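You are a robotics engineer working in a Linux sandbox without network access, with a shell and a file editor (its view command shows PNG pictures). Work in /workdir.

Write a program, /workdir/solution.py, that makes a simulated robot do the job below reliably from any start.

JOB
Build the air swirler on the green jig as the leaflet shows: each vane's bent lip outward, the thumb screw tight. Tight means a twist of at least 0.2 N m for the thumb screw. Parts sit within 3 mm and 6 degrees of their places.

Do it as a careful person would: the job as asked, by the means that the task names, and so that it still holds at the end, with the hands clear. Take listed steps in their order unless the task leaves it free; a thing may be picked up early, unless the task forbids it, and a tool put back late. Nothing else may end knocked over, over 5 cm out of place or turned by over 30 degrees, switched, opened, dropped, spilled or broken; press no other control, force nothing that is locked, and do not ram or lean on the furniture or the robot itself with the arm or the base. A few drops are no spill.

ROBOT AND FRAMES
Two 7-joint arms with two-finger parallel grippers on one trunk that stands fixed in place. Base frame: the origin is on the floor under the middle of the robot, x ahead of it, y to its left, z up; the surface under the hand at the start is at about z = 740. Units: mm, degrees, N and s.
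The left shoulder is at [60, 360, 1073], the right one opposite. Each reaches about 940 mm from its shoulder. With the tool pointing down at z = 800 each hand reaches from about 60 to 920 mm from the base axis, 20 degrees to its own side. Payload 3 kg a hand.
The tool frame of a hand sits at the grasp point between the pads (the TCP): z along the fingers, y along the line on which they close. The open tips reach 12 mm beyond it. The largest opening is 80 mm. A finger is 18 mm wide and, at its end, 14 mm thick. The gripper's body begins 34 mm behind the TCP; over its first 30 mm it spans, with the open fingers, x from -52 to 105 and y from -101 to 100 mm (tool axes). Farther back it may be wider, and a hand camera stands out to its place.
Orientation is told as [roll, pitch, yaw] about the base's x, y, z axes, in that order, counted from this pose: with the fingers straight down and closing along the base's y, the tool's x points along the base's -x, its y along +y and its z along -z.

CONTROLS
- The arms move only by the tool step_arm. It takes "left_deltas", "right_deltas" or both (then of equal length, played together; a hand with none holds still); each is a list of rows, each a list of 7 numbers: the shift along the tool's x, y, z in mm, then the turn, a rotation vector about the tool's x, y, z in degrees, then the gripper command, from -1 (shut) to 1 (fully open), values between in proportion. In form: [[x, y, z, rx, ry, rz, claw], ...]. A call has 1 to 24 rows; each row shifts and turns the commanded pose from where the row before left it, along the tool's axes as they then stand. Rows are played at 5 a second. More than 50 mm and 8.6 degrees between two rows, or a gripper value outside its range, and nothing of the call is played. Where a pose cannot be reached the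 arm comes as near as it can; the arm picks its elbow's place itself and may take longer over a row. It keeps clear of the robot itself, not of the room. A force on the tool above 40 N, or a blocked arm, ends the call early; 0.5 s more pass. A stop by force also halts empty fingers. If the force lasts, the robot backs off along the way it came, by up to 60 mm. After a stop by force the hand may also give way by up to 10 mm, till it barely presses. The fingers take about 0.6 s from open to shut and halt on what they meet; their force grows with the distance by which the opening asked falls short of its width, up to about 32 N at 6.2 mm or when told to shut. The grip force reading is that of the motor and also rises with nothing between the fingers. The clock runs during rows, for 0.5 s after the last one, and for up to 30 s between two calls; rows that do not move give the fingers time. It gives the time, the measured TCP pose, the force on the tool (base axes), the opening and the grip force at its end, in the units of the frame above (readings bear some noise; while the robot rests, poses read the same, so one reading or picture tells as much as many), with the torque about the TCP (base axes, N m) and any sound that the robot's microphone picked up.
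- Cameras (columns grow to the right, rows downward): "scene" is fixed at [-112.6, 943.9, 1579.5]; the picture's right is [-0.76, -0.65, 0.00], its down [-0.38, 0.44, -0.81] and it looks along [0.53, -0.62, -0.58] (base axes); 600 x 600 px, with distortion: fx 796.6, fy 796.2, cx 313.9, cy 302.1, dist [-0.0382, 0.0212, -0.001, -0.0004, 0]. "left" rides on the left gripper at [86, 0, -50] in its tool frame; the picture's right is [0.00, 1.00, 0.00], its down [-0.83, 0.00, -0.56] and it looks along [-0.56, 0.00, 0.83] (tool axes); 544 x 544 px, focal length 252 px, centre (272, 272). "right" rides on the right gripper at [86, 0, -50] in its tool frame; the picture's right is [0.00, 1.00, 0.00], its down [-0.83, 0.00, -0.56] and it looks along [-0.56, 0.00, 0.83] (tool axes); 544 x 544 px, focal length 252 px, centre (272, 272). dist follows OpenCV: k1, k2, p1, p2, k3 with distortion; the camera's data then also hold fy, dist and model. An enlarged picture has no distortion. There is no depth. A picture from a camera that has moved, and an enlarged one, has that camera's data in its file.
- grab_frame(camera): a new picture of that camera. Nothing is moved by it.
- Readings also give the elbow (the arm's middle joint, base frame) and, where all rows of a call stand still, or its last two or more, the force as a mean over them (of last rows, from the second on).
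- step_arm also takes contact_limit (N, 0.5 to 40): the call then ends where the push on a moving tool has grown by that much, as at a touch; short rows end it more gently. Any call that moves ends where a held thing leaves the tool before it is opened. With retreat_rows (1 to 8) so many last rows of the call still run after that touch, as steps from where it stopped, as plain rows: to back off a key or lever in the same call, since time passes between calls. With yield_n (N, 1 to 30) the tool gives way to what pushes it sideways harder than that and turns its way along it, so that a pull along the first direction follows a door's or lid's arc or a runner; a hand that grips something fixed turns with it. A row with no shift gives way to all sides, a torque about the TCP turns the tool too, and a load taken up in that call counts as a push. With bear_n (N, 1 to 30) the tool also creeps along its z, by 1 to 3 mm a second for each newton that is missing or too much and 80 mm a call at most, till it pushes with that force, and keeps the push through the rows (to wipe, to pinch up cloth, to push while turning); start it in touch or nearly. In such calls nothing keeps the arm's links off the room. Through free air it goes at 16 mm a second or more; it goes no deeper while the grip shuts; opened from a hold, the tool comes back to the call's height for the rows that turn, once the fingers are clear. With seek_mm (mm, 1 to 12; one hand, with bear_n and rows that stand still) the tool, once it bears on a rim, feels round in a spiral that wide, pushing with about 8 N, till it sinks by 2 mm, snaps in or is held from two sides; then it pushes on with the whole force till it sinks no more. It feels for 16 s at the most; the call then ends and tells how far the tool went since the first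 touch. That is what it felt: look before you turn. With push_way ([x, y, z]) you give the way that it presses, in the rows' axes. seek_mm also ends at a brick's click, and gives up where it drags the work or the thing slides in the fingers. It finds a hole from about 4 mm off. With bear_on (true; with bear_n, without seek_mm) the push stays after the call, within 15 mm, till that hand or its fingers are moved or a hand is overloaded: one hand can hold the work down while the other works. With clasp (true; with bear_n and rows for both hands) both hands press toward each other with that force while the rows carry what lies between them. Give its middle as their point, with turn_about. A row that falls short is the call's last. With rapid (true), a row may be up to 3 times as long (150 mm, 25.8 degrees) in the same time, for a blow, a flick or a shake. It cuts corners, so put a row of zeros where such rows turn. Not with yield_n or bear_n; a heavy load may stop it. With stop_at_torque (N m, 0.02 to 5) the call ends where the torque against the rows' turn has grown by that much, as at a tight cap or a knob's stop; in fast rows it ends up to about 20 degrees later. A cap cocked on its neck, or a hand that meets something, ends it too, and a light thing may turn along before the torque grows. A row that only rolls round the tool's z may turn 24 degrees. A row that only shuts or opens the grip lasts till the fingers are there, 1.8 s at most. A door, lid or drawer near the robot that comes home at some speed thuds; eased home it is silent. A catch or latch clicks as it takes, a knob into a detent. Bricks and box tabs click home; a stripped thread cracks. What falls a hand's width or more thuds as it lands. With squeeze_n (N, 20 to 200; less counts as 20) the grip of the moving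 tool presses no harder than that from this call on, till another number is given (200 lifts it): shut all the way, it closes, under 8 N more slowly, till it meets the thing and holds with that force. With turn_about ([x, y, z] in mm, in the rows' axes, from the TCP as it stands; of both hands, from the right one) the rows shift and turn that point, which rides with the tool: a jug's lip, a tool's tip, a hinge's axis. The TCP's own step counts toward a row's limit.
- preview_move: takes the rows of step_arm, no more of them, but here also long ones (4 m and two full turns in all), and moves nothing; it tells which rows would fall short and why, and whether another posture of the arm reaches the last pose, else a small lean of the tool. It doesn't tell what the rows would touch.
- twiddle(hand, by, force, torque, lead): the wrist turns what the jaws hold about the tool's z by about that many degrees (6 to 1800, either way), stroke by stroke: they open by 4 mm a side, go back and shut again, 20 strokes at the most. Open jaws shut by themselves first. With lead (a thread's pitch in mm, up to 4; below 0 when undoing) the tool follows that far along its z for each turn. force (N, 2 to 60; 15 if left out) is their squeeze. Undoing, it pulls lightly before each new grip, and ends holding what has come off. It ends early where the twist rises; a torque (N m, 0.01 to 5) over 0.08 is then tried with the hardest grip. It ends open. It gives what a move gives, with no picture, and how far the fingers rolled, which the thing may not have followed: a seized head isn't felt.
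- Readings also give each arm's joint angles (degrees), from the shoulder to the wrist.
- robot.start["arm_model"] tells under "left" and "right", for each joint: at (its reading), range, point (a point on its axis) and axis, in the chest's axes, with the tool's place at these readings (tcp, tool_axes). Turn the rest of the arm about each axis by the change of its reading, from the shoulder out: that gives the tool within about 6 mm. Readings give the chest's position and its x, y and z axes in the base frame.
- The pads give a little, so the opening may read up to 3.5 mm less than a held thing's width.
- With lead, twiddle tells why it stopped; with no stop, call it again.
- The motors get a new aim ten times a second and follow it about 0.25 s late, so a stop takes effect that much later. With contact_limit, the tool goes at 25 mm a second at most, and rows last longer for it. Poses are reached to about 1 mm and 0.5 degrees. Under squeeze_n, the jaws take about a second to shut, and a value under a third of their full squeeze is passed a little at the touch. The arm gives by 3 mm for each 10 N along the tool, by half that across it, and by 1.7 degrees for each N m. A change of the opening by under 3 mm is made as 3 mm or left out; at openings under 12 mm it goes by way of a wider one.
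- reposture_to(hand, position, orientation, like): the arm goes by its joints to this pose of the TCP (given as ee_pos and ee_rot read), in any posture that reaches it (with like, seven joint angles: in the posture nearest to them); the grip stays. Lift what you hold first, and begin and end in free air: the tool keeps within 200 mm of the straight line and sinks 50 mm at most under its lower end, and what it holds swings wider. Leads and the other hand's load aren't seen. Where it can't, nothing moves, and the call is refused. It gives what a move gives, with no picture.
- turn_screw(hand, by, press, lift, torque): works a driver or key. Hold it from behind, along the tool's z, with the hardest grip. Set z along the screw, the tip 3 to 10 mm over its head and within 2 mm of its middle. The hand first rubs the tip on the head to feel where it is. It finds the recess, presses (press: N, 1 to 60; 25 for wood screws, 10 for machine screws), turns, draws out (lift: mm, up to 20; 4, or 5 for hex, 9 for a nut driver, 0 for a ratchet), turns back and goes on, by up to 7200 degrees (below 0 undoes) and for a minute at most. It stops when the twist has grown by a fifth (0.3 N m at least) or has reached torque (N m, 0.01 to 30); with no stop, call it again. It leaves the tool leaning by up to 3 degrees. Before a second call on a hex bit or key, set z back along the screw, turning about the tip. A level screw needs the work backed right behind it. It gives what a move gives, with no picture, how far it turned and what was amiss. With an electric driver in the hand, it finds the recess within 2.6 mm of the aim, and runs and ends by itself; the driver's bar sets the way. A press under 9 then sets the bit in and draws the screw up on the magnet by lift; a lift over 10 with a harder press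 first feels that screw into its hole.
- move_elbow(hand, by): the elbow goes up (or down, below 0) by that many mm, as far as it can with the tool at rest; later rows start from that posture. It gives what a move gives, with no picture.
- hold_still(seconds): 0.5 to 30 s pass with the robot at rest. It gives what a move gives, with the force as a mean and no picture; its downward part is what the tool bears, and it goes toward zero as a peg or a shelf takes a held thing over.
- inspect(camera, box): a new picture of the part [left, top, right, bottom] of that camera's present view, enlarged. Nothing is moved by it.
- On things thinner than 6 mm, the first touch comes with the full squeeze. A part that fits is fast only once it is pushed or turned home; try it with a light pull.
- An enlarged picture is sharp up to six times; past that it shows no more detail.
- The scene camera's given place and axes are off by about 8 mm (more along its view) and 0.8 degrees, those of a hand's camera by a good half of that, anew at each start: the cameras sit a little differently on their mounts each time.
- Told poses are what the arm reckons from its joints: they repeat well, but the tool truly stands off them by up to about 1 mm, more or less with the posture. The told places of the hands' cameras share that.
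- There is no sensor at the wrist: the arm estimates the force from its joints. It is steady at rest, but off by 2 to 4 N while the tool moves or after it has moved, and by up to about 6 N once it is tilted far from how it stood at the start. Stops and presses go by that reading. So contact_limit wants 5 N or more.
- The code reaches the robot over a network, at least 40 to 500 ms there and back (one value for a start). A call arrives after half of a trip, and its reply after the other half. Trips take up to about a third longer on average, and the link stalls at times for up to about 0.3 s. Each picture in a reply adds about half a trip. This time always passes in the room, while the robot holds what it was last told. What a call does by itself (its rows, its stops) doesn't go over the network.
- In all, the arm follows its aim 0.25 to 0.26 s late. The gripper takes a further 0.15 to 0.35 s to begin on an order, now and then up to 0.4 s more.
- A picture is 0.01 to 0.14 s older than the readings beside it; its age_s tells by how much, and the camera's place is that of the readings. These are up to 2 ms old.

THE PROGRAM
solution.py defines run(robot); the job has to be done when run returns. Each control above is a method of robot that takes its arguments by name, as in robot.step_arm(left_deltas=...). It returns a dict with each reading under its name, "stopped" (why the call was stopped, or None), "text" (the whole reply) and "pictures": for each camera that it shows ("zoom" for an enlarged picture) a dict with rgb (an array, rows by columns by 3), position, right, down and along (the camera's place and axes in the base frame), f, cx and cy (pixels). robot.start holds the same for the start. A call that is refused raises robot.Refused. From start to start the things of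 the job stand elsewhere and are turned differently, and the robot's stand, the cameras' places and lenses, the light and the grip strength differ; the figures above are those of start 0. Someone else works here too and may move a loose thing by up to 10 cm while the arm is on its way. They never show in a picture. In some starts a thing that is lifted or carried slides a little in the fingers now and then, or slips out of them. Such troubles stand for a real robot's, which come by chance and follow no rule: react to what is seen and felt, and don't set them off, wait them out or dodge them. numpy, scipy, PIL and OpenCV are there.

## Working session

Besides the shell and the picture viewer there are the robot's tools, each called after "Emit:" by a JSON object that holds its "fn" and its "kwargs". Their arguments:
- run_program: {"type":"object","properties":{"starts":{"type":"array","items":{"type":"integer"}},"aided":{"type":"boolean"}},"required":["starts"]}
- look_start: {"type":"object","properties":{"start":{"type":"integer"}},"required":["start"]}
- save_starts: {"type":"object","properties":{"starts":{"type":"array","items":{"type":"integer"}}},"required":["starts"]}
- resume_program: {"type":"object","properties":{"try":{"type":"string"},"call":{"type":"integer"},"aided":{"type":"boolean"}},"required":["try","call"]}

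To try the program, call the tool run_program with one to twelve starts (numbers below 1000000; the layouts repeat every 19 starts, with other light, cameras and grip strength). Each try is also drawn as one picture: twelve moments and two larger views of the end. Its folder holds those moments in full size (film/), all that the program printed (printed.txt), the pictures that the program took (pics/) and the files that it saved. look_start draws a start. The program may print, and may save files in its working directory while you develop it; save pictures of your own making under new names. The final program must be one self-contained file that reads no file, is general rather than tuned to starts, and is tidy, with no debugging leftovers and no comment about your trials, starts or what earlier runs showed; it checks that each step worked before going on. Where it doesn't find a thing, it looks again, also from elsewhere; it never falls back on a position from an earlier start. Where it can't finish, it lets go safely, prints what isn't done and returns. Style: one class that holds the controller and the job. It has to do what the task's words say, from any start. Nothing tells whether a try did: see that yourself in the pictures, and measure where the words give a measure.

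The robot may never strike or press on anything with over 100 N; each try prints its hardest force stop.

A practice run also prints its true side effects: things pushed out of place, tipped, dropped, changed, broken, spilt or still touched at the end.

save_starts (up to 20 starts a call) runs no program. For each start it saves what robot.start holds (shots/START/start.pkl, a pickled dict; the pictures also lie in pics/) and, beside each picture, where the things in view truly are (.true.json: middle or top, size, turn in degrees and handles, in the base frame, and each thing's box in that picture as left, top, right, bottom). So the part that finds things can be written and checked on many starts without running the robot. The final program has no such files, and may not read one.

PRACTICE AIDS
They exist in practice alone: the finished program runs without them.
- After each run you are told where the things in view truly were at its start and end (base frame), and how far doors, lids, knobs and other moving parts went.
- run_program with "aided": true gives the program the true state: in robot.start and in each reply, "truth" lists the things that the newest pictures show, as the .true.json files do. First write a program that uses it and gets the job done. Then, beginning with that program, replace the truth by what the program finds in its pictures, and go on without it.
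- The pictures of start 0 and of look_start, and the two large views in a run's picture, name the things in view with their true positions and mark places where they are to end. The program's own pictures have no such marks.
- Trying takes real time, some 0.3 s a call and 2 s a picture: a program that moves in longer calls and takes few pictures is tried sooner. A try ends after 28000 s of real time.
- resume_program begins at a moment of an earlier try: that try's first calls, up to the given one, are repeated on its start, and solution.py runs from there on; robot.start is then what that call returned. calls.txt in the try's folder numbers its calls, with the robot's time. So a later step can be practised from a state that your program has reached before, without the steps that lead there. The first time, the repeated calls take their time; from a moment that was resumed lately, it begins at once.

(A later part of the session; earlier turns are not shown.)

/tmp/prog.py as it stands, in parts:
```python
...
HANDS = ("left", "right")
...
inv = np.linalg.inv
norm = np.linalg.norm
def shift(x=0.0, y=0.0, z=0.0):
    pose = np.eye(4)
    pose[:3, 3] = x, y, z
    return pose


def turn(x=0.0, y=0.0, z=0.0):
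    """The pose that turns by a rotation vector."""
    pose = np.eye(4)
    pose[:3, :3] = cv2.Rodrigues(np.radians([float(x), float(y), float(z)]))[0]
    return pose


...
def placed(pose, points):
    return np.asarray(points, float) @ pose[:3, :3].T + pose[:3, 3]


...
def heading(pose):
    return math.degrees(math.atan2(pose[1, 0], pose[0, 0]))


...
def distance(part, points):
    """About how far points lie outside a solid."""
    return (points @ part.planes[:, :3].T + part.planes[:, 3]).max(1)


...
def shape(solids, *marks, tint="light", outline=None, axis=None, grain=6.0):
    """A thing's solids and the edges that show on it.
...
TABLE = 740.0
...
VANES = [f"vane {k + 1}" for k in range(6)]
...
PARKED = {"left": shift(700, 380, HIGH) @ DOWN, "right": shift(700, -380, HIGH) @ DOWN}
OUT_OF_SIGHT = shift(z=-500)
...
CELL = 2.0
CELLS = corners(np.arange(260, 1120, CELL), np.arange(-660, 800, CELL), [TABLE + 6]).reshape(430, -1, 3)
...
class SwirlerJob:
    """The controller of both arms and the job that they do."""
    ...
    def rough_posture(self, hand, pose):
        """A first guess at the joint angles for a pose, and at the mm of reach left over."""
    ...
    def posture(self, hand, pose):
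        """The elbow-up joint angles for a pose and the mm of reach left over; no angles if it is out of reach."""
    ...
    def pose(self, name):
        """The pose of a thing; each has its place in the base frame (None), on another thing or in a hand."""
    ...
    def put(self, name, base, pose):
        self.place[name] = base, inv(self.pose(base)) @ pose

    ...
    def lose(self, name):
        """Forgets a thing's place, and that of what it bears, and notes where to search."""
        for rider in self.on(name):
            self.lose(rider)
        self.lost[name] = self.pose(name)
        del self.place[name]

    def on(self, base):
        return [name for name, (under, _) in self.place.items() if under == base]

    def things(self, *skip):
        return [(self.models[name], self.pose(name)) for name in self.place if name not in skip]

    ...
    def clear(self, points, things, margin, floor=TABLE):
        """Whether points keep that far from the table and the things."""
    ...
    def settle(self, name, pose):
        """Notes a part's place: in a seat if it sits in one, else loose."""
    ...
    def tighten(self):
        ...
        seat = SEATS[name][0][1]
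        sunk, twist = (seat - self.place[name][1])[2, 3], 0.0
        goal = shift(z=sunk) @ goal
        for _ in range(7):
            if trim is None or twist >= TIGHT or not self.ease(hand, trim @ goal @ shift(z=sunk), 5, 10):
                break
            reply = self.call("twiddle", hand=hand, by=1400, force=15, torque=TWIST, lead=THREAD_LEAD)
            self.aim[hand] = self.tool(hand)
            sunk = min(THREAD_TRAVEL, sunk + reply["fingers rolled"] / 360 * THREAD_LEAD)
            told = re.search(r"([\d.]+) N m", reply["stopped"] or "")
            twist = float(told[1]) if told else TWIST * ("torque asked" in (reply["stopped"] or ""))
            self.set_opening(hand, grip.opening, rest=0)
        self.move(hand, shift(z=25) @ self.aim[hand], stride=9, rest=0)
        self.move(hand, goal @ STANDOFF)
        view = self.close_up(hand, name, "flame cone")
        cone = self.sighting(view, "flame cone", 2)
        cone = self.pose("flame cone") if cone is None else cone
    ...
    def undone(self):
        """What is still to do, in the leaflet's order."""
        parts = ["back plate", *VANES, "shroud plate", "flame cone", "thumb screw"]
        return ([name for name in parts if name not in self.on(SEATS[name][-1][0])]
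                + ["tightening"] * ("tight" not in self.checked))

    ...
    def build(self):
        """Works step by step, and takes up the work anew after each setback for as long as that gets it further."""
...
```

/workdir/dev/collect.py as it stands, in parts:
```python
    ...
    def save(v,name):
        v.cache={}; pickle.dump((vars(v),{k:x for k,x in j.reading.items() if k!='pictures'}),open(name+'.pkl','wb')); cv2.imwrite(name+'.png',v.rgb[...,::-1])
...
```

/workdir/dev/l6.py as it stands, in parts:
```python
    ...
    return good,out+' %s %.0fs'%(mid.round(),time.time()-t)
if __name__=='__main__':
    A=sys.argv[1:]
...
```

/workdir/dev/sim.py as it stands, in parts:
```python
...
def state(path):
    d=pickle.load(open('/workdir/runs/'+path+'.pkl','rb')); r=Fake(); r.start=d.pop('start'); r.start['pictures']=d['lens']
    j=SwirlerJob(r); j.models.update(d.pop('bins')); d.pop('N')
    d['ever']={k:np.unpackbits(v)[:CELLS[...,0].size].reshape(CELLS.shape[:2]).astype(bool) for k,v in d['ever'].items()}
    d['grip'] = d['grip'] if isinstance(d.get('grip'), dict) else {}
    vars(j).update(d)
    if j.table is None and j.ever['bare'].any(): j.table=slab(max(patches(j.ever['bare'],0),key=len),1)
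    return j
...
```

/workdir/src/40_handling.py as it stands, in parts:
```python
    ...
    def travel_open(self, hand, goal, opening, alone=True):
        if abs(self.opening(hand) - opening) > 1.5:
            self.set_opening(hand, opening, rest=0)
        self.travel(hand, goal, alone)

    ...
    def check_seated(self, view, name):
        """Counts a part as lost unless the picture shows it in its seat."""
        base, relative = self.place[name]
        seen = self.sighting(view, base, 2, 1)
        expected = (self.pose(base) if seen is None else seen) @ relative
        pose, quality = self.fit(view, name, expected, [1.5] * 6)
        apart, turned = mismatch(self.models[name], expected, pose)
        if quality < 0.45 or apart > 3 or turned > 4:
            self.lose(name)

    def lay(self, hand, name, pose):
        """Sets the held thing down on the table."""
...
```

```bash
cd /workdir/runs; python3 - <<'E'
import glob,re
from PIL import Image, ImageDraw
ev=[(124,217,226),(124,251,260),(124,421,431),(124,452,462),(125,169,178),(126,230,239),(131,83,93),(131,109,119),(132,80,90),(132,311,319),(133,69,82),(135,100,110),(135,133,142)]
S=230
o=Image.new('RGB',(S*8,S*7))
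for k,(s,a,b) in enumerate(ev):
    d=f'032_start{s}/pics'
    ns=sorted(int(re.search(r'(\d+)_zoom',f)[1]) for f in glob.glob(d+'/*_zoom.png'))
    i=ns.index(a)
    for j,n in enumerate((ns[i-2],ns[i-1],a,b)):
        im=Image.open(f'{d}/{n:03d}_zoom.png').convert('RGB').resize((S,S))
        ImageDraw.Draw(im).text((4,4),f'{s}:{n}',fill=(0,255,255))
        o.paste(im,((k%2*4+j)*S,k//2*S))
o.save('/workdir/dev/ev032.png')
E
```

```text
(no output)
```

View /workdir/dev/ev032.png

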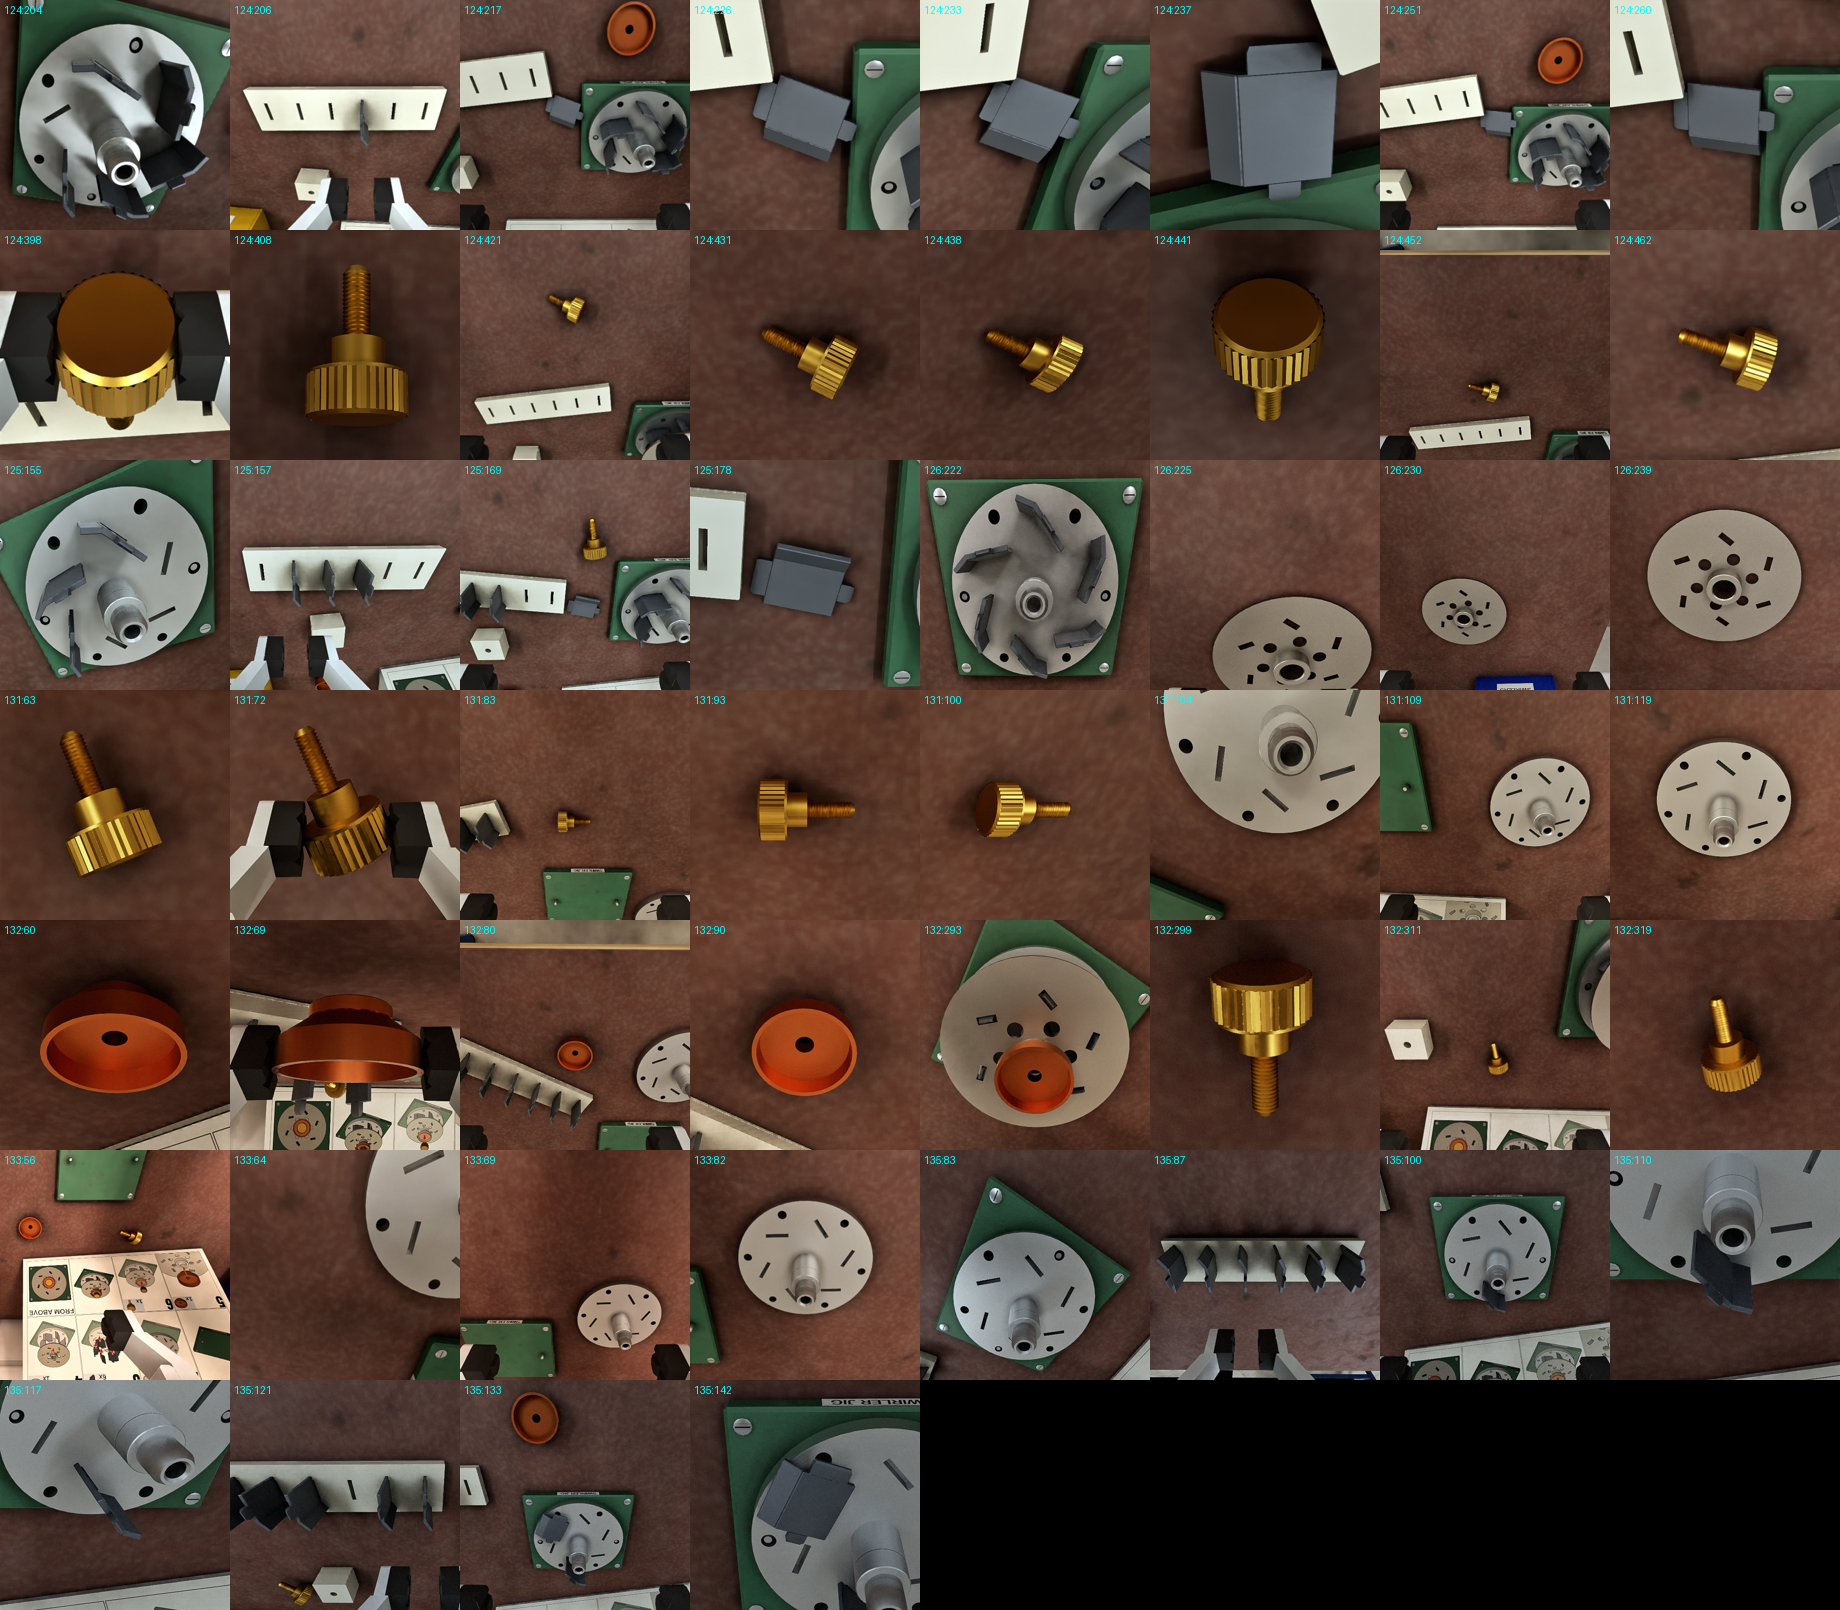

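```bash
cd /workdir; ls -t dev | head -60 | tr '\n' ' '; echo; cat dev/sim.py | head -90; grep -n "setbacks\[trouble\] +=" src/*.py; cat dev/build.sh
```

```text
ev032.png chk125.png harness.py e1.py m5.py final.sh l6.py m4.py patch_old.txt m3.py m2.py m1.py sum.sh sim.py e_tmp.py t4.py t5.py l7.py l5.py l4.py exp.py l3.py l2.py ed.py src_v1 h2.py l1.py h1.py c8.py c6.py mk.sh c7.py c5.py c4.py c3.py c1.py c2.py build.sh core.py t3.py t2.py t1.py g7.py g6.py ba.py ba3.pkl g5.py g4.py g3.py g2.py g1.py util.py collect.py e4.py base.py e3.py e2.py jigs.py tile.py 
"""offline import of the whole program, and loading of dumped states"""
import sys, pickle, glob, re, json, time
_src=''.join(open(f).read() for f in sorted(glob.glob('/workdir/src/[0-8]*.py')))
open('/tmp/prog.py','w').write(_src); exec(compile(_src,'/tmp/prog.py','exec'))
np.set_printoptions(suppress=True,linewidth=200)
def X6(P): return np.r_[P[:3,3],rotation_vector(P)].round(1)
def P6(x): return shift(*x[:3])@turn(*x[3:6])
class Fake:
    Refused=RuntimeError
def state(path):
    d=pickle.load(open('/workdir/runs/'+path+'.pkl','rb')); r=Fake(); r.start=d.pop('start'); r.start['pictures']=d['lens']
    j=SwirlerJob(r); j.models.update(d.pop('bins')); d.pop('N')
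    d['ever']={k:np.unpackbits(v)[:CELLS[...,0].size].reshape(CELLS.shape[:2]).astype(bool) for k,v in d['ever'].items()}
    d['grip'] = d['grip'] if isinstance(d.get('grip'), dict) else {}
    vars(j).update(d)
    if j.table is None and j.ever['bare'].any(): j.table=slab(max(patches(j.ever['bare'],0),key=len),1)
    return j
def load(path):
    d,r=pickle.load(open('/workdir/runs/'+path+'.pkl','rb')); v=SimpleNamespace(**d); v.read=r; v.cache={}; return v
def draw(im,v,E,col=(0,255,0),k=1):
    for p in project(v,E[:,:3]): cv2.circle(im,tuple(np.round(((p+.5)*k-.5)*16).astype(int).tolist()),12,col,-1,cv2.LINE_AA,4)
    return im
def tile(ims,cols,out='/workdir/pics/a.png',size=None):
    if size: ims=[cv2.resize(i,(size,int(size*i.shape[0]/i.shape[1])),interpolation=cv2.INTER_AREA if size<i.shape[1] else cv2.INTER_CUBIC) for i in ims]
    h=max(i.shape[0] for i in ims); w=max(i.shape[1] for i in ims)
    o=np.zeros((h*((len(ims)+cols-1)//cols),w*cols,3),'u1')
    for k,i in enumerate(ims): o[h*(k//cols):h*(k//cols)+i.shape[0],w*(k%cols):w*(k%cols)+i.shape[1]]=i if i.ndim==3 else i[...,None]
    cv2.imwrite(out,o[...,::-1])
def case(run,n,name,count=4):
    """the job and the views of a search that began with view n"""
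    S=sorted(glob.glob('/workdir/runs/%s/s*.pkl'%run),key=lambda p:int(p.split('/s')[-1][:-4])); j=state(S[-1][14:-4]); V=[]
    for k in range(n,n+count):
        v=load('%s/v%03d'%(run,k)); j.place=dict(v.read['place']); j.reading=v.read['read']; v.around=j.in_the_way(v,name); v.on_table=facing(v,j.table); V.append(v)
    return j,V
src/50_job.py:271:            setbacks[trouble] += bool(trouble)
cd /workdir; cat src/[0-8]*.py dev/harness.py > solution.py; if [ -n "$1" ]; then echo "RESUME = '/workdir/runs/$1.pkl'" >> solution.py; else echo "RESUME = None" >> solution.py; fi; python3 -c "compile(open('solution.py').read(),'s','exec')"
```

```bash
cd /workdir; grep -ln "default_rng\|random" dev/*.py; for f in $(grep -ln "default_rng\|random" dev/*.py); do echo "--- $f"; head -12 $f | cut -c1-170; done | head -90; ls shots | wc -l; ls shots | tr '\n' ' '; ls shots/0
```

```text
dev/c8.py
dev/harness.py
dev/m1.py
--- dev/c8.py
from sim import *
j=state('014_start20/s223')
rng=np.random.default_rng(0); worst=0; bad=0; n=0
for h in HANDS:
  for k in range(150):
    ends=[shift(rng.uniform(450,750),j.arm[h].side*rng.uniform(-50,400),rng.uniform(800,1000))@turn(*rng.uniform(-40,40,2))@turn(z=rng.uniform(-180,180))@DOWN for _ in ra
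    if not all(j.reaches(h,e) for e in ends): continue
    j.reading[h+'_joint angles']=j.posture(h,ends[0])[0]; ps=[ends[0]]+j.path(h,*ends,45,8); n+=1
    worst=max(worst,max(norm(rotation_vector(inv(a)@b)) for a,b in zip(ps,ps[1:]))); assert np.allclose(ps[-1],ends[1],atol=1e-6)
    bad+=any(j.posture(h,p)[0] is None for p in ps)
print(n,bad,worst)
--- dev/harness.py


import pickle, time, traceback
np.set_printoptions(suppress=True, linewidth=200)
LOG = open('log.txt', 'w'); N = [0]; CALLS = [0]; JOB = [None]; LIMIT = [2600]; TAG = ['']
class Halt(BaseException): pass
def X6(P): return ' '.join('%.1f' % a for a in np.r_[P[:3, 3], rotation_vector(P)])
def log(*a): print('%5.0f c%d' % (JOB[0].reading.get('time_s', 0), CALLS[0]), *a, file=LOG, flush=True)
def brief(a):
    if isinstance(a, np.ndarray) and a.shape == (4, 4): return '<%.0f %.0f %.0f h%.0f l%.0f>' % (*a[:3, 3], heading(a), min(lean(a), 180 - lean(a)))
    if isinstance(a, np.ndarray): return str(a.round(1)) if a.size < 8 else '[..]'
    if isinstance(a, SimpleNamespace): return 'grip' + brief(a.pose) if hasattr(a, 'dip') else 'view'
--- dev/m1.py
from sim import *
run,n,name,mid=sys.argv[1],int(sys.argv[2]),sys.argv[3],np.array(sys.argv[4].split(','),float)
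j,V=case(run,n,name); model=j.models[name]; sights=[(v,model) for v in V]; around=V[0].around
images=[evidence(v,name,v.around)*v.on_table for v in V]
def judged(pose): return np.mean([refine([(view, model)], pose, [0.5] * 3 + [0.2] * 3, (0.8, 0.5, 0.4), view.around)[1] for view in V])
t=time.time(); S=silhouette_poses(V,images,model,mid,18); print(time.time()-t)
R=[]
for p in S:
    t=time.time(); q,_=refine(sights,p,[4,4,4,8,8,8],(3,2.5,2,1.4,1,.7,.5,.4),around); s=judged(q); R.append((s,q)); print(X6(p),placed(p,model.middle).round(),X6(q),'%.2
rng=np.random.default_rng(0)
for k in range(60):
    R.sort(key=lambda r:-r[0]); p=R[rng.integers(0,3)][1]@shift(*model.middle)@P6(rng.normal(size=6)*[3,3,3,10,10,10])@shift(*-model.middle)
19
0 1 10 11 12 13 14 15 16 17 18 2 3 4 5 6 7 8 9 pics
start.pkl
```

```bash
cd /workdir/dev; python3 - <<'E'
p='/workdir/src/50_job.py'; s=open(p).read()
old="            setbacks[trouble] += bool(trouble)\n"
new="            if trouble:\n                setbacks[trouble] += 1\n                print(f\"Setback: {trouble}\")\n"
assert s.count(old)==1; open(p,'w').write(s.replace(old,new))
p='/workdir/src/40_handling.py'; s=open(p).read()
old="        if quality < 0.45 or apart > 3 or turned > 4:\n            self.lose(name)\n"
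new="        if quality < 0.45 or apart > 3 or turned > 4:\n            print(f\"Setback: the {name} does not show in its seat\")\n            self.lose(name)\n"
assert s.count(old)==1; open(p,'w').write(s.replace(old,new))
E
cat harness.py | cut -c1-200 | head -90
```

```text
import pickle, time, traceback
np.set_printoptions(suppress=True, linewidth=200)
LOG = open('log.txt', 'w'); N = [0]; CALLS = [0]; JOB = [None]; LIMIT = [2600]; TAG = ['']
class Halt(BaseException): pass
def X6(P): return ' '.join('%.1f' % a for a in np.r_[P[:3, 3], rotation_vector(P)])
def log(*a): print('%5.0f c%d' % (JOB[0].reading.get('time_s', 0), CALLS[0]), *a, file=LOG, flush=True)
def brief(a):
    if isinstance(a, np.ndarray) and a.shape == (4, 4): return '<%.0f %.0f %.0f h%.0f l%.0f>' % (*a[:3, 3], heading(a), min(lean(a), 180 - lean(a)))
    if isinstance(a, np.ndarray): return str(a.round(1)) if a.size < 8 else '[..]'
    if isinstance(a, SimpleNamespace): return 'grip' + brief(a.pose) if hasattr(a, 'dip') else 'view'
    if isinstance(a, (tuple, list)): return '(' + ' '.join(map(brief, a)) + ')' if len(a) < 7 else '[%d]' % len(a)
    return str(a)
def dump(j):
    d = {k: v for k, v in vars(j).items() if k not in ('robot', 'reading', 'models')}
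    d['bins'] = {k: m for k, m in j.models.items() if k.startswith('bin')}; d['ever'] = {k: np.packbits(v) for k, v in j.ever.items()}
    d['lens'] = {h: {**j.lens[h], 'rgb': np.zeros((544, 1))} for h in HANDS}; d['N'] = N[0]
    d['start'] = {k: v for k, v in j.robot.start.items() if k not in ('pictures', 'truth')}
    pickle.dump(d, open('s%d.pkl' % CALLS[0], 'wb'))
def restore(robot, path):
    d = pickle.load(open(path, 'rb')); robot.start['pictures'] = d['lens']
    for k, v in d.pop('start').items(): robot.start.setdefault(k, v)
    j = SwirlerJob(robot); j.models.update(d.pop('bins')); N[0] = d.pop('N'); CALLS[0] = int(path.split('/s')[-1][:-4])
    d['ever'] = {k: np.unpackbits(v)[:CELLS[..., 0].size].reshape(CELLS.shape[:2]).astype(bool) for k, v in d['ever'].items()}
    d['checked'] |= {'comb'} if path < '/workdir/runs/028' else set(); d['grip'] = d['grip'] if isinstance(d.get('grip'), dict) else {}
    vars(j).update(d)
    if j.table is None and j.ever['bare'].any(): j.table = slab(max(patches(j.ever['bare'], 0), key=len), 1)
    return j
def wrap(name):
    f = getattr(SwirlerJob, name)
    def g(self, *a, **k):
        if name == 'next_step':
            if self.reading['time_s'] > LIMIT[0]: raise Halt('time')
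            dump(self)
            try: return f(self)
            except Exception as e:
                log('SETBACK', e if isinstance(e, RuntimeError) else traceback.format_exc())
                if not isinstance(e, RuntimeError): print('ODD', repr(e))
                raise
        log('>', name, *map(brief, a)); t = time.process_time()
        try: r = f(self, *a, **k)
        except Exception as e: log('!', name, repr(e)); raise
        t = time.process_time() - t
        if r is not None or t > 8: log('<', name, brief(r), 'cpu %.1f' % t)
        return r
    setattr(SwirlerJob, name, g)
for _n in 'next_step calibrate survey find_comb take seat lower bring plan_laying locate hand_over show lay set_aside move_away make_room fetch_early unseat_vane check_vanes lose tighten drag clear_ha
    if hasattr(SwirlerJob, _n): wrap(_n)
_call = SwirlerJob.call; DROP = [0, 1]; RNG = [None]; TRAVEL = [0]
_travel = SwirlerJob.follow_route
def travel(self, *a, **k):
    TRAVEL[0] += 1
    try: return _travel(self, *a, **k)
    finally: TRAVEL[0] -= 1
SwirlerJob.follow_route = travel
_best = best_pose
def best_pose(views, name, model, *a):
    pose, q = _best(views, name, model, *a); log('  best v%d' % views[0].n, name, 'q%.2f' % q, brief(placed(pose, model.middle)), X6(pose))
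    for view in views: paint(view, model, pose, view.around, q)
    return pose, q
def paint(view, model, pose, around, q):
    for p in project(view, seen_edges(view, model, pose, around)[:, :3]): cv2.circle(view.drawn, tuple(np.round(p * 16).astype(int).tolist()), 12, (0, 255, 0) if q > .5 else (255, 0, 255), -1, cv2.LIN
    cv2.imwrite('v%03d.jpg' % view.n, view.drawn[..., ::-1])
def call(self, control, **k):
    h = 'left' if 'left_deltas' in k else 'right'
    if DROP[0] and control == 'step_arm' and len(k) == 1 and self.on(h) and TRAVEL[0] and len(k[h + '_deltas']) > 6 and RNG[0].random() < DROP[0] * (1 if self.on(h)[0] in VANES else DROP[1]) * (0.3 if
        rows = k[h + '_deltas']; n = RNG[0].integers(0, len(rows) - 2); wide = min(1., (self.grip[h].width + 14) / 40 - 1)
        rows = rows[:n] + [r[:6] + [wide] for r in rows[n:n + 2]] + [[0] * 6 + [wide]]
        _call(self, control, **{h + '_deltas': rows[:24]}); r = _call(self, control, **{h + '_deltas': [[0] * 6 + [-1.]] * 3}); CALLS[0] += 2
        log('DROPPED', self.on(h)[0], brief(self.tool(h))); return {**r, 'stopped': 'dropped'}
    if self.reading['time_s'] > LIMIT[0] + 150: raise Halt('time')
    r = _call(self, control, **k); CALLS[0] += 1
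    if control == 'reposture_to': log('  joints', r[k['hand'] + '_joint angles'])
    if r.get('stopped') or 'out of reach' in r['text'] or 'bear_n' in k or control not in ('step_arm', 'inspect', 'grab_frame'):
        log('  call', control, str(r.get('stopped'))[:90], '|', ' '.join(l for l in r['text'].split('\n') if not l.startswith(('left_', 'right_', 'chest', 'time_s', 'left joints allow', 'right joints 
    if 'contact_limit' in k and len(next(v for n, v in k.items() if 'deltas' in n)) > 6:
        h = 'left' if 'left_deltas' in k else 'right'; log('  eased', brief(self.tool(h)[:3, 3]), 'F', self.force(h), 'open', self.opening(h))
    if control == 'step_arm' and self.claw[h] == -1 and not np.any(np.abs(np.array(k[h + '_deltas'])[:, :6]) > 1e-6) and len(k) == 1: log('  shut', h, self.opening(h))
    return r
SwirlerJob.call = call
_offset = SwirlerJob.offset
def offset(self, *a):
    r = _offset(self, *a); log('  offset', r.round(2)); return r
SwirlerJob.offset = offset
_view = SwirlerJob.as_view
def as_view(self, *a):
    v = _view(self, *a); N[0] += 1; v.n = N[0]; v.drawn = v.rgb.copy()
    d = {k: x for k, x in vars(v).items() if k not in ('cache', 'drawn', 'around', 'on_table')}
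    pickle.dump((d, dict(place=self.place, models={k: m for k, m in self.models.items() if k.startswith('bin')}, read={k: x for k, x in self.reading.items() if k != 'pictures'})), open('v%03d.pkl' % v
```

```bash
cd /workdir/dev; cat > f0.py <<'E'
from sim import *
import os
for s in range(100,119):
    run=('029' if s<112 else '031')+'_start%d'%s
    S=sorted(glob.glob('/workdir/runs/%s/s*.pkl'%run),key=lambda p:int(p.split('/s')[-1][:-4]))
    if len(S)<2: print(run,'none'); continue
    j=state(S[1][14:-4]); J=j.pose('jig')[:2,3]
    print(s%19,S[1][14:-4],J.round(),' '.join('%s %d,%d h%d'%(n[:4],*j.pose(n)[:2,3],heading(j.pose(n))) for n in ('back plate','shroud plate','comb','flame cone','thumb screw') if n in j.place),'| leaf',(j.pose('leaflet')[:2,3]-J).round() if 'leaflet' in j.place else None, round(heading(j.pose('leaflet'))) if 'leaflet' in j.place else None)
E
python3 f0.py
```

```text
5 029_start100/s46 [601.  18.] back 652,217 h-15 shro 593,454 h-4 comb 588,-196 h-90 flam 429,18 h0 thum 781,-306 h138 | leaf [226.  30.] -2
6 029_start101/s47 [750.  68.] back 533,48 h-23 shro 672,410 h-9 comb 639,-196 h-116 flam 871,-25 h0 thum 874,-126 h-177 | leaf [ 196. -116.] -1
7 029_start102/s47 [701.  19.] back 537,75 h-14 shro 735,400 h-11 comb 663,-264 h-70 flam 837,62 h0 thum 541,-281 h106 | leaf [212. 109.] -1
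8 029_start103/s43 [652.  69.] back 627,296 h-22 shro 632,549 h9 comb 492,-161 h-125 flam 540,55 h0 thum 668,-42 h-49 | leaf [164.  -7.] -3
9 029_start104/s49 [753.  18.] back 567,97 h-1 shro 741,307 h-21 comb 739,-194 h-87 flam 587,-310 h0 thum 647,-363 h-24 | leaf [156.  33.] -8
10 029_start105/s54 [701.  18.] back 539,139 h26 shro 634,384 h22 comb 632,-202 h-83 flam 571,-7 h0 thum 708,-410 h146 | leaf [211. -13.] 0
11 029_start106/s56 [650.  17.] back 530,170 h-1 shro 502,414 h2 comb 623,-234 h-96 flam 884,-253 h0 thum 562,-88 h-172 | leaf [174.  74.] 9
12 029_start107/s45 [650. -30.] back 508,182 h7 shro 627,394 h-20 comb 488,-262 h-102 flam 698,-392 h0 thum 762,-200 h64 | leaf [186.  45.] 0
13 029_start108/s44 [751.  68.] back 815,272 h-25 shro 723,466 h-16 comb 675,-204 h-89 flam 887,-97 h0 thum 603,45 h58 | leaf [204.  74.] 5
14 029_start109/s50 [600.  69.] back 535,267 h22 shro 648,477 h-27 comb 480,-180 h-89 flam 744,-203 h0 thum 577,-351 h-2 | leaf [212.  85.] -1
15 029_start110/s44 [600. 118.] back 528,298 h2 shro 613,521 h-2 comb 586,-143 h-80 flam 791,-186 h0 thum 703,201 h107 | leaf [176.  46.] -6
16 029_start111/s52 [701.  69.] back 620,318 h-20 shro 647,538 h16 comb 581,-48 h-52 flam 604,167 h0 thum 612,-290 h65 | leaf [137. -19.] 18
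17 031_start112/s47 [702.  68.] back 755,235 h-13 shro 688,515 h-5 comb 548,-159 h-78 flam 835,-86 h0 thum 836,37 h49 | leaf [216. -17.] -3
18 031_start113/s48 [701. 119.] back 502,155 h-15 shro 655,419 h-26 comb 530,-78 h-120 flam 833,77 h0 thum 811,-38 h-172 | leaf [217. -66.] -2
0 031_start114/s45 [651.  19.] back 502,134 h22 shro 577,442 h-3 comb 516,-189 h-64 flam 775,-109 h0 thum 797,121 h-111 | leaf [194.  61.] 4
1 031_start115/s47 [651. 119.] back 689,298 h-15 shro 704,491 h-1 comb 490,-78 h-125 flam 761,-225 h0 thum 677,-70 h-95 | leaf [211. -64.] 1
2 031_start116/s45 [701.  69.] back 477,221 h26 shro 672,460 h26 comb 618,-164 h-89 flam 537,24 h0 thum 797,-261 h-138 | leaf [151.  35.] 11
3 031_start117/s44 [751.  17.] back 745,209 h-18 shro 783,437 h-11 comb 674,-223 h-74 flam 609,62 h0 thum 675,-71 h91 | leaf [171.  91.] 2
4 031_start118/s45 [803.  68.] back 596,151 h-27 shro 831,415 h-3 comb 710,-156 h-98 flam 836,242 h0 thum 900,-121 h-29 | leaf [207.  11.] 0
```

```bash
cd /workdir/dev; cat > f1.py <<'E'
"""planner fuzz on made-up layouts, with a perfect arm and perfect sight"""
from sim import *
import traceback
LOOSE=('back plate','shroud plate','comb','flame cone','thumb screw')
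def paths():
    out=[]
    for s in range(100,119):
        run=('029' if s<112 else '031')+'_start%d'%s
        out.append(sorted(glob.glob('/workdir/runs/%s/s*.pkl'%run),key=lambda p:int(p.split('/s')[-1][:-4]))[1][14:-4])
    return out
P=paths(); REL=[]
for p in P:
    j=state(p); REL.append({n:shift(*-j.pose('jig')[:2,3])@j.pose(n) for n in LOOSE})
class Sym(SwirlerJob):
    def tool(s,h): return s.aim[h]
    def note(s,*a): s.notes.append(' '.join(map(str,a)))
    def play(s,h,poses,**k):
        for p in poses[::2]:
            jn,sp=s.posture(h,p)
            if jn is None: s.short+=1
        s.aim[h]=poses[-1]; jn=s.posture(h,poses[-1])[0]
        s.reading[h+'_joint angles']=s.rough_posture(h,poses[-1])[0] if jn is None else jn
        return True
    def set_opening(s,h,o,rest=1,**k):
        s.reading[h+'_opening']=s.grip[h].width if s.on(h) and o==0 else o; return True
    def grasp(s,h,seen,g):
        s.aim[h]=seen@g.pose; s.grip[h]=g; s.reading[h+'_opening']=g.width; return inv(g.pose)
    def zoom(s,h,pts): return SimpleNamespace(hand=h)
    def fit(s,v,n,start,*a,**k): return start,1.0
    def see_load(s,v,n): pass
    def locate(s,n): s.settle(n,s.lost.pop(n))
    def press(s,h,f,poses,**k): s.play(h,poses)
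    def call(s,c,**k):
        if c=='twiddle': return {'fingers rolled':2300,'stopped':'0.33 N m'}
        if c=='reposture_to': s.aim[k['hand']]=PARKED[k['hand']]; s.reading[k['hand']+'_joint angles']=k['like']; return {}
        raise KeyError(c)
    def tighten(s):
        s.fit=lambda v,n,start,*a,**k:(start,0.5 if n=='thumb screw' else 1)
        try: SwirlerJob.tighten(s)
        finally: del s.fit
for _n in 'move_away drag hand_over lay unseat_vane'.split():
    def mk(n):
        def g(s,*a,**k):
            s.note(n,*[x for x in a if isinstance(x,str)]); return getattr(SwirlerJob,n)(s,*a,**k)
        setattr(Sym,n,g)
    mk(_n)
def take(s,*a): s.takes+=1; return SwirlerJob.take(s,*a)
Sym.take=take
def layout(seed):
    r=np.random.default_rng(seed); j=state(P[r.integers(19)]); j.__class__=Sym; j.notes=[]; j.short=0; j.takes=0
    for n in LOOSE:
        pts=placed(j.pose(n),j.models[n].points); cells=np.round((pts-CELLS[0,0])[:,1::-1]/CELL).astype('i4')
        m=np.zeros(CELLS.shape[:2],'u1'); cv2.fillConvexPoly(m,cv2.convexHull(cells),1); j.ever['bare']|=cv2.dilate(m,np.ones((31,31),'u1'))>0
    J=j.pose('jig')[:2,3]
    while True:
        for n in LOOSE: j.put(n,None,OUT_OF_SIGHT)
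        for n in LOOSE:
            for _ in range(200):
                p=shift(*J+r.normal(size=2)*(35 if n in LOOSE[:3] else 70))@REL[r.integers(19)][n]
                a=shift(*p[:3,3]); p=a@turn(z=r.normal()*10 if n=='comb' else r.uniform(-180,180))@inv(a)@p
                pts=placed(p,j.models[n].points); pts[:,2]=TABLE+4
                if (420<p[0,3]<905 and -420<p[1,3]<555 and min(norm(p[:2,3]-j.arm[h].points[0][:2]) for h in HANDS)<875
                    and distance(j.table,pts*[1,1,0]+[0,0,TABLE+.5]).max()<0 and j.clear(pts,j.things(n,*VANES),22,0)): j.put(n,None,p); break
            else: break
        else: break
    for n in LOOSE:
        pts=placed(j.pose(n),j.models[n].points); cells=np.round((pts-CELLS[0,0])[:,1::-1]/CELL).astype('i4')
        m=np.zeros(CELLS.shape[:2],'u1'); cv2.fillConvexPoly(m,cv2.convexHull(cells),1); j.ever['bare']&=m==0
    j.aim={h:PARKED[h] for h in HANDS}; j.reading={'stopped':None}
    for h in HANDS: j.reading[h+'_opening']=80; j.reading[h+'_joint angles']=j.posture(h,PARKED[h])[0]
    j.checked={'survey','comb'}; j.lost={}; j.misses=collections.Counter()
    return j
def tell(j): return ' '.join('%s %d,%d h%d'%(n[:4],*j.pose(n)[:2,3],heading(j.pose(n))) for n in ('jig','leaflet')+LOOSE)
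if __name__=='__main__':
    import io,contextlib
    for seed in (range(int(sys.argv[1]),int(sys.argv[2])) if len(sys.argv)==3 else map(int,sys.argv[1].split(','))):
        j=layout(seed); d=tell(j); t=time.process_time(); o=io.StringIO()
        with contextlib.redirect_stdout(o): j.build()
        print(seed,'FAIL' if j.undone() else 'ok','takes',j.takes,'short',j.short,'cpu %d'%(time.process_time()-t),'|',d,'|',j.notes[:8],list(dict.fromkeys(o.getvalue().split('\n')))[:-1],flush=True)
E
OMP_NUM_THREADS=1 OPENBLAS_NUM_THREADS=1 timeout 280 python3 f1.py 0 6
```

```text
0 ok takes 11 short 0 cpu 11 | jig 701,69 h0 leaf 851,104 h11 back 618,279 h104 shro 622,494 h130 comb 689,-274 h-92 flam 478,30 h14 thum 850,-210 h-42 | ['lay right thumb screw'] []
1 ok takes 10 short 0 cpu 9 | jig 751,67 h0 leaf 955,141 h5 back 715,277 h-176 shro 715,449 h-9 comb 603,-118 h-125 flam 525,49 h-79 thum 544,-33 h-30 | [] []
2 ok takes 10 short 0 cpu 9 | jig 651,118 h0 leaf 861,54 h0 back 447,183 h-148 shro 626,553 h-33 comb 494,-90 h-84 flam 629,267 h-33 thum 487,-280 h7 | [] []
3 ok takes 11 short 0 cpu 8 | jig 651,118 h0 leaf 861,54 h0 back 553,359 h-143 shro 717,531 h158 comb 551,-120 h-67 flam 615,257 h-72 thum 669,-317 h-38 | ['lay right thumb screw'] []
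4 ok takes 11 short 0 cpu 7 | jig 701,118 h0 leaf 917,52 h-2 back 689,368 h-168 shro 489,516 h-51 comb 665,-136 h-91 flam 819,16 h-49 thum 827,252 h4 | ['lay left thumb screw'] []
5 ok takes 11 short 0 cpu 9 | jig 702,68 h0 leaf 917,51 h-3 back 693,239 h-92 shro 754,475 h-166 comb 589,-186 h-81 flam 548,22 h-179 thum 852,31 h44 | ['move_away thumb screw', 'lay left thumb screw'] []
```

```bash
cd /workdir/dev; export OMP_NUM_THREADS=1 OPENBLAS_NUM_THREADS=1; (python3 f1.py 6 106 > /tmp/fa.txt 2>&1 &  python3 f1.py 106 206 > /tmp/fb.txt 2>&1; wait); cat /tmp/fa.txt /tmp/fb.txt | awk '{print $2}' | sort | uniq -c; cat /tmp/fa.txt /tmp/fb.txt | grep -v "short 0 .*\[\]$" | cut -c1-520
```

```text
Still running in the background as job /tmp/bash_jobs.1000/5b5b271125f0 (pid 10987).
```

```bash
cat /tmp/bash_jobs.1000/5b5b271125f0/stdout
```

```text
     13 FAIL
    187 ok
39 FAIL takes 199 short 0 cpu 224 | jig 802,68 h0 leaf 1009,79 h0 back 749,272 h-47 shro 790,427 h-101 comb 743,-200 h-68 flam 603,-118 h171 thum 628,-322 h-142 | [] ['Not done: vane 1, vane 2, vane 3, vane 4, vane 5, vane 6, shroud plate, flame cone, thumb screw, tightening (no progress)']
52 FAIL takes 6 short 0 cpu 6 | jig 802,68 h0 leaf 1009,79 h0 back 730,314 h161 shro 846,511 h173 comb 602,-143 h-106 flam 877,-98 h-32 thum 754,-326 h13 | [] ['Setback: no hand can bring a vane to its slot', 'Not done: vane 6, shroud plate, flame cone, thumb screw, tightening (no hand can bring a vane to its slot)']
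55 FAIL takes 10 short 0 cpu 9 | jig 802,68 h0 leaf 1009,79 h0 back 736,237 h-113 shro 807,477 h133 comb 699,-168 h-98 flam 657,53 h34 thum 821,-105 h90 | ['move_away thumb screw', 'lay right thumb screw'] ['Setback: no hand can bring a vane to its slot', 'Not done: vane 4, shroud plate, flame cone, thumb screw, tightening (no hand can bring a vane to its slot)']
71 FAIL takes 9 short 0 cpu 9 | jig 802,68 h0 leaf 1009,79 h0 back 635,144 h47 shro 791,477 h-80 comb 663,-192 h-81 flam 787,-309 h-179 thum 690,-360 h135 | [] ['Setback: no hand can bring a vane to its slot', 'Not done: vane 4, shroud plate, flame cone, thumb screw, tightening (no hand can bring a vane to its slot)']
72 FAIL takes 7 short 0 cpu 6 | jig 802,68 h0 leaf 1009,79 h0 back 840,268 h-154 shro 731,459 h178 comb 651,-179 h-117 flam 801,-78 h6 thum 756,-305 h8 | [] ['Setback: no hand can bring a vane to its slot', 'Not done: vane 6, shroud plate, flame cone, thumb screw, tightening (no hand can bring a vane to its slot)']
86 FAIL takes 7 short 0 cpu 6 | jig 802,68 h0 leaf 1009,79 h0 back 712,340 h-66 shro 772,548 h144 comb 631,-139 h-62 flam 681,92 h62 thum 851,-127 h-128 | [] ['Setback: no hand can bring a vane to its slot', 'Not done: vane 5, shroud plate, flame cone, thumb screw, tightening (no hand can bring a vane to its slot)']
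93 FAIL takes 11 short 0 cpu 11 | jig 802,68 h0 leaf 1009,79 h0 back 567,192 h-51 shro 811,332 h-42 comb 692,-193 h-94 flam 773,-83 h-67 thum 895,-114 h136 | ['move_away thumb screw', 'lay right thumb screw'] ['Setback: no hand can bring a vane to its slot', 'Not done: vane 3, shroud plate, flame cone, thumb screw, tightening (no hand can bring a vane to its slot)']
99 FAIL takes 9 short 0 cpu 8 | jig 802,68 h0 leaf 1009,79 h0 back 722,267 h-167 shro 698,467 h177 comb 674,-194 h-103 flam 599,105 h56 thum 532,-173 h-153 | [] ['Setback: no hand can bring a vane to its slot', 'Not done: vane 4, shroud plate, flame cone, thumb screw, tightening (no hand can bring a vane to its slot)']
110 ok takes 11 short 2 cpu 9 | jig 701,69 h0 leaf 838,50 h17 back 431,221 h99 shro 689,364 h0 comb 539,-200 h-84 flam 565,18 h123 thum 816,-26 h-138 | ['move_away thumb screw', 'lay right thumb screw'] []
136 FAIL takes 10 short 0 cpu 10 | jig 802,68 h0 leaf 1009,79 h0 back 583,174 h-60 shro 804,462 h-119 comb 741,-158 h-70 flam 722,283 h34 thum 710,-299 h114 | [] ['Setback: no hand can bring a vane to its slot', 'Not done: vane 3, shroud plate, flame cone, thumb screw, tightening (no hand can bring a vane to its slot)']
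156 FAIL takes 7 short 0 cpu 16 | jig 802,68 h0 leaf 1009,79 h0 back 641,88 h-167 shro 755,372 h57 comb 781,-214 h-87 flam 626,-222 h-156 thum 714,-64 h-105 | [] ['Setback: no hand can bring a vane to its slot', 'Not done: vane 3, vane 4, vane 5, shroud plate, flame cone, thumb screw, tightening (no hand can bring a vane to its slot)']
161 FAIL takes 199 short 0 cpu 152 | jig 802,68 h0 leaf 1009,79 h0 back 736,268 h-115 shro 850,457 h-102 comb 768,-154 h-84 flam 573,21 h44 thum 675,-10 h-53 | [] ['Not done: vane 1, vane 2, vane 3, vane 4, vane 5, vane 6, shroud plate, flame cone, thumb screw, tightening (no progress)']
179 FAIL takes 7 short 0 cpu 6 | jig 802,68 h0 leaf 1009,79 h0 back 780,233 h-151 shro 762,478 h133 comb 645,-113 h-117 flam 619,38 h-141 thum 696,-233 h80 | [] ['Setback: no hand can bring a vane to its slot', 'Not done: vane 6, shroud plate, flame cone, thumb screw, tightening (no hand can bring a vane to its slot)']
183 FAIL takes 9 short 0 cpu 9 | jig 802,68 h0 leaf 1009,79 h0 back 606,187 h-178 shro 783,435 h-53 comb 690,-158 h-82 flam 776,-288 h-43 thum 874,-335 h-136 | [] ['Setback: no hand can bring a vane to its slot', 'Not done: vane 4, shroud plate, flame cone, thumb screw, tightening (no hand can bring a vane to its slot)']
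```

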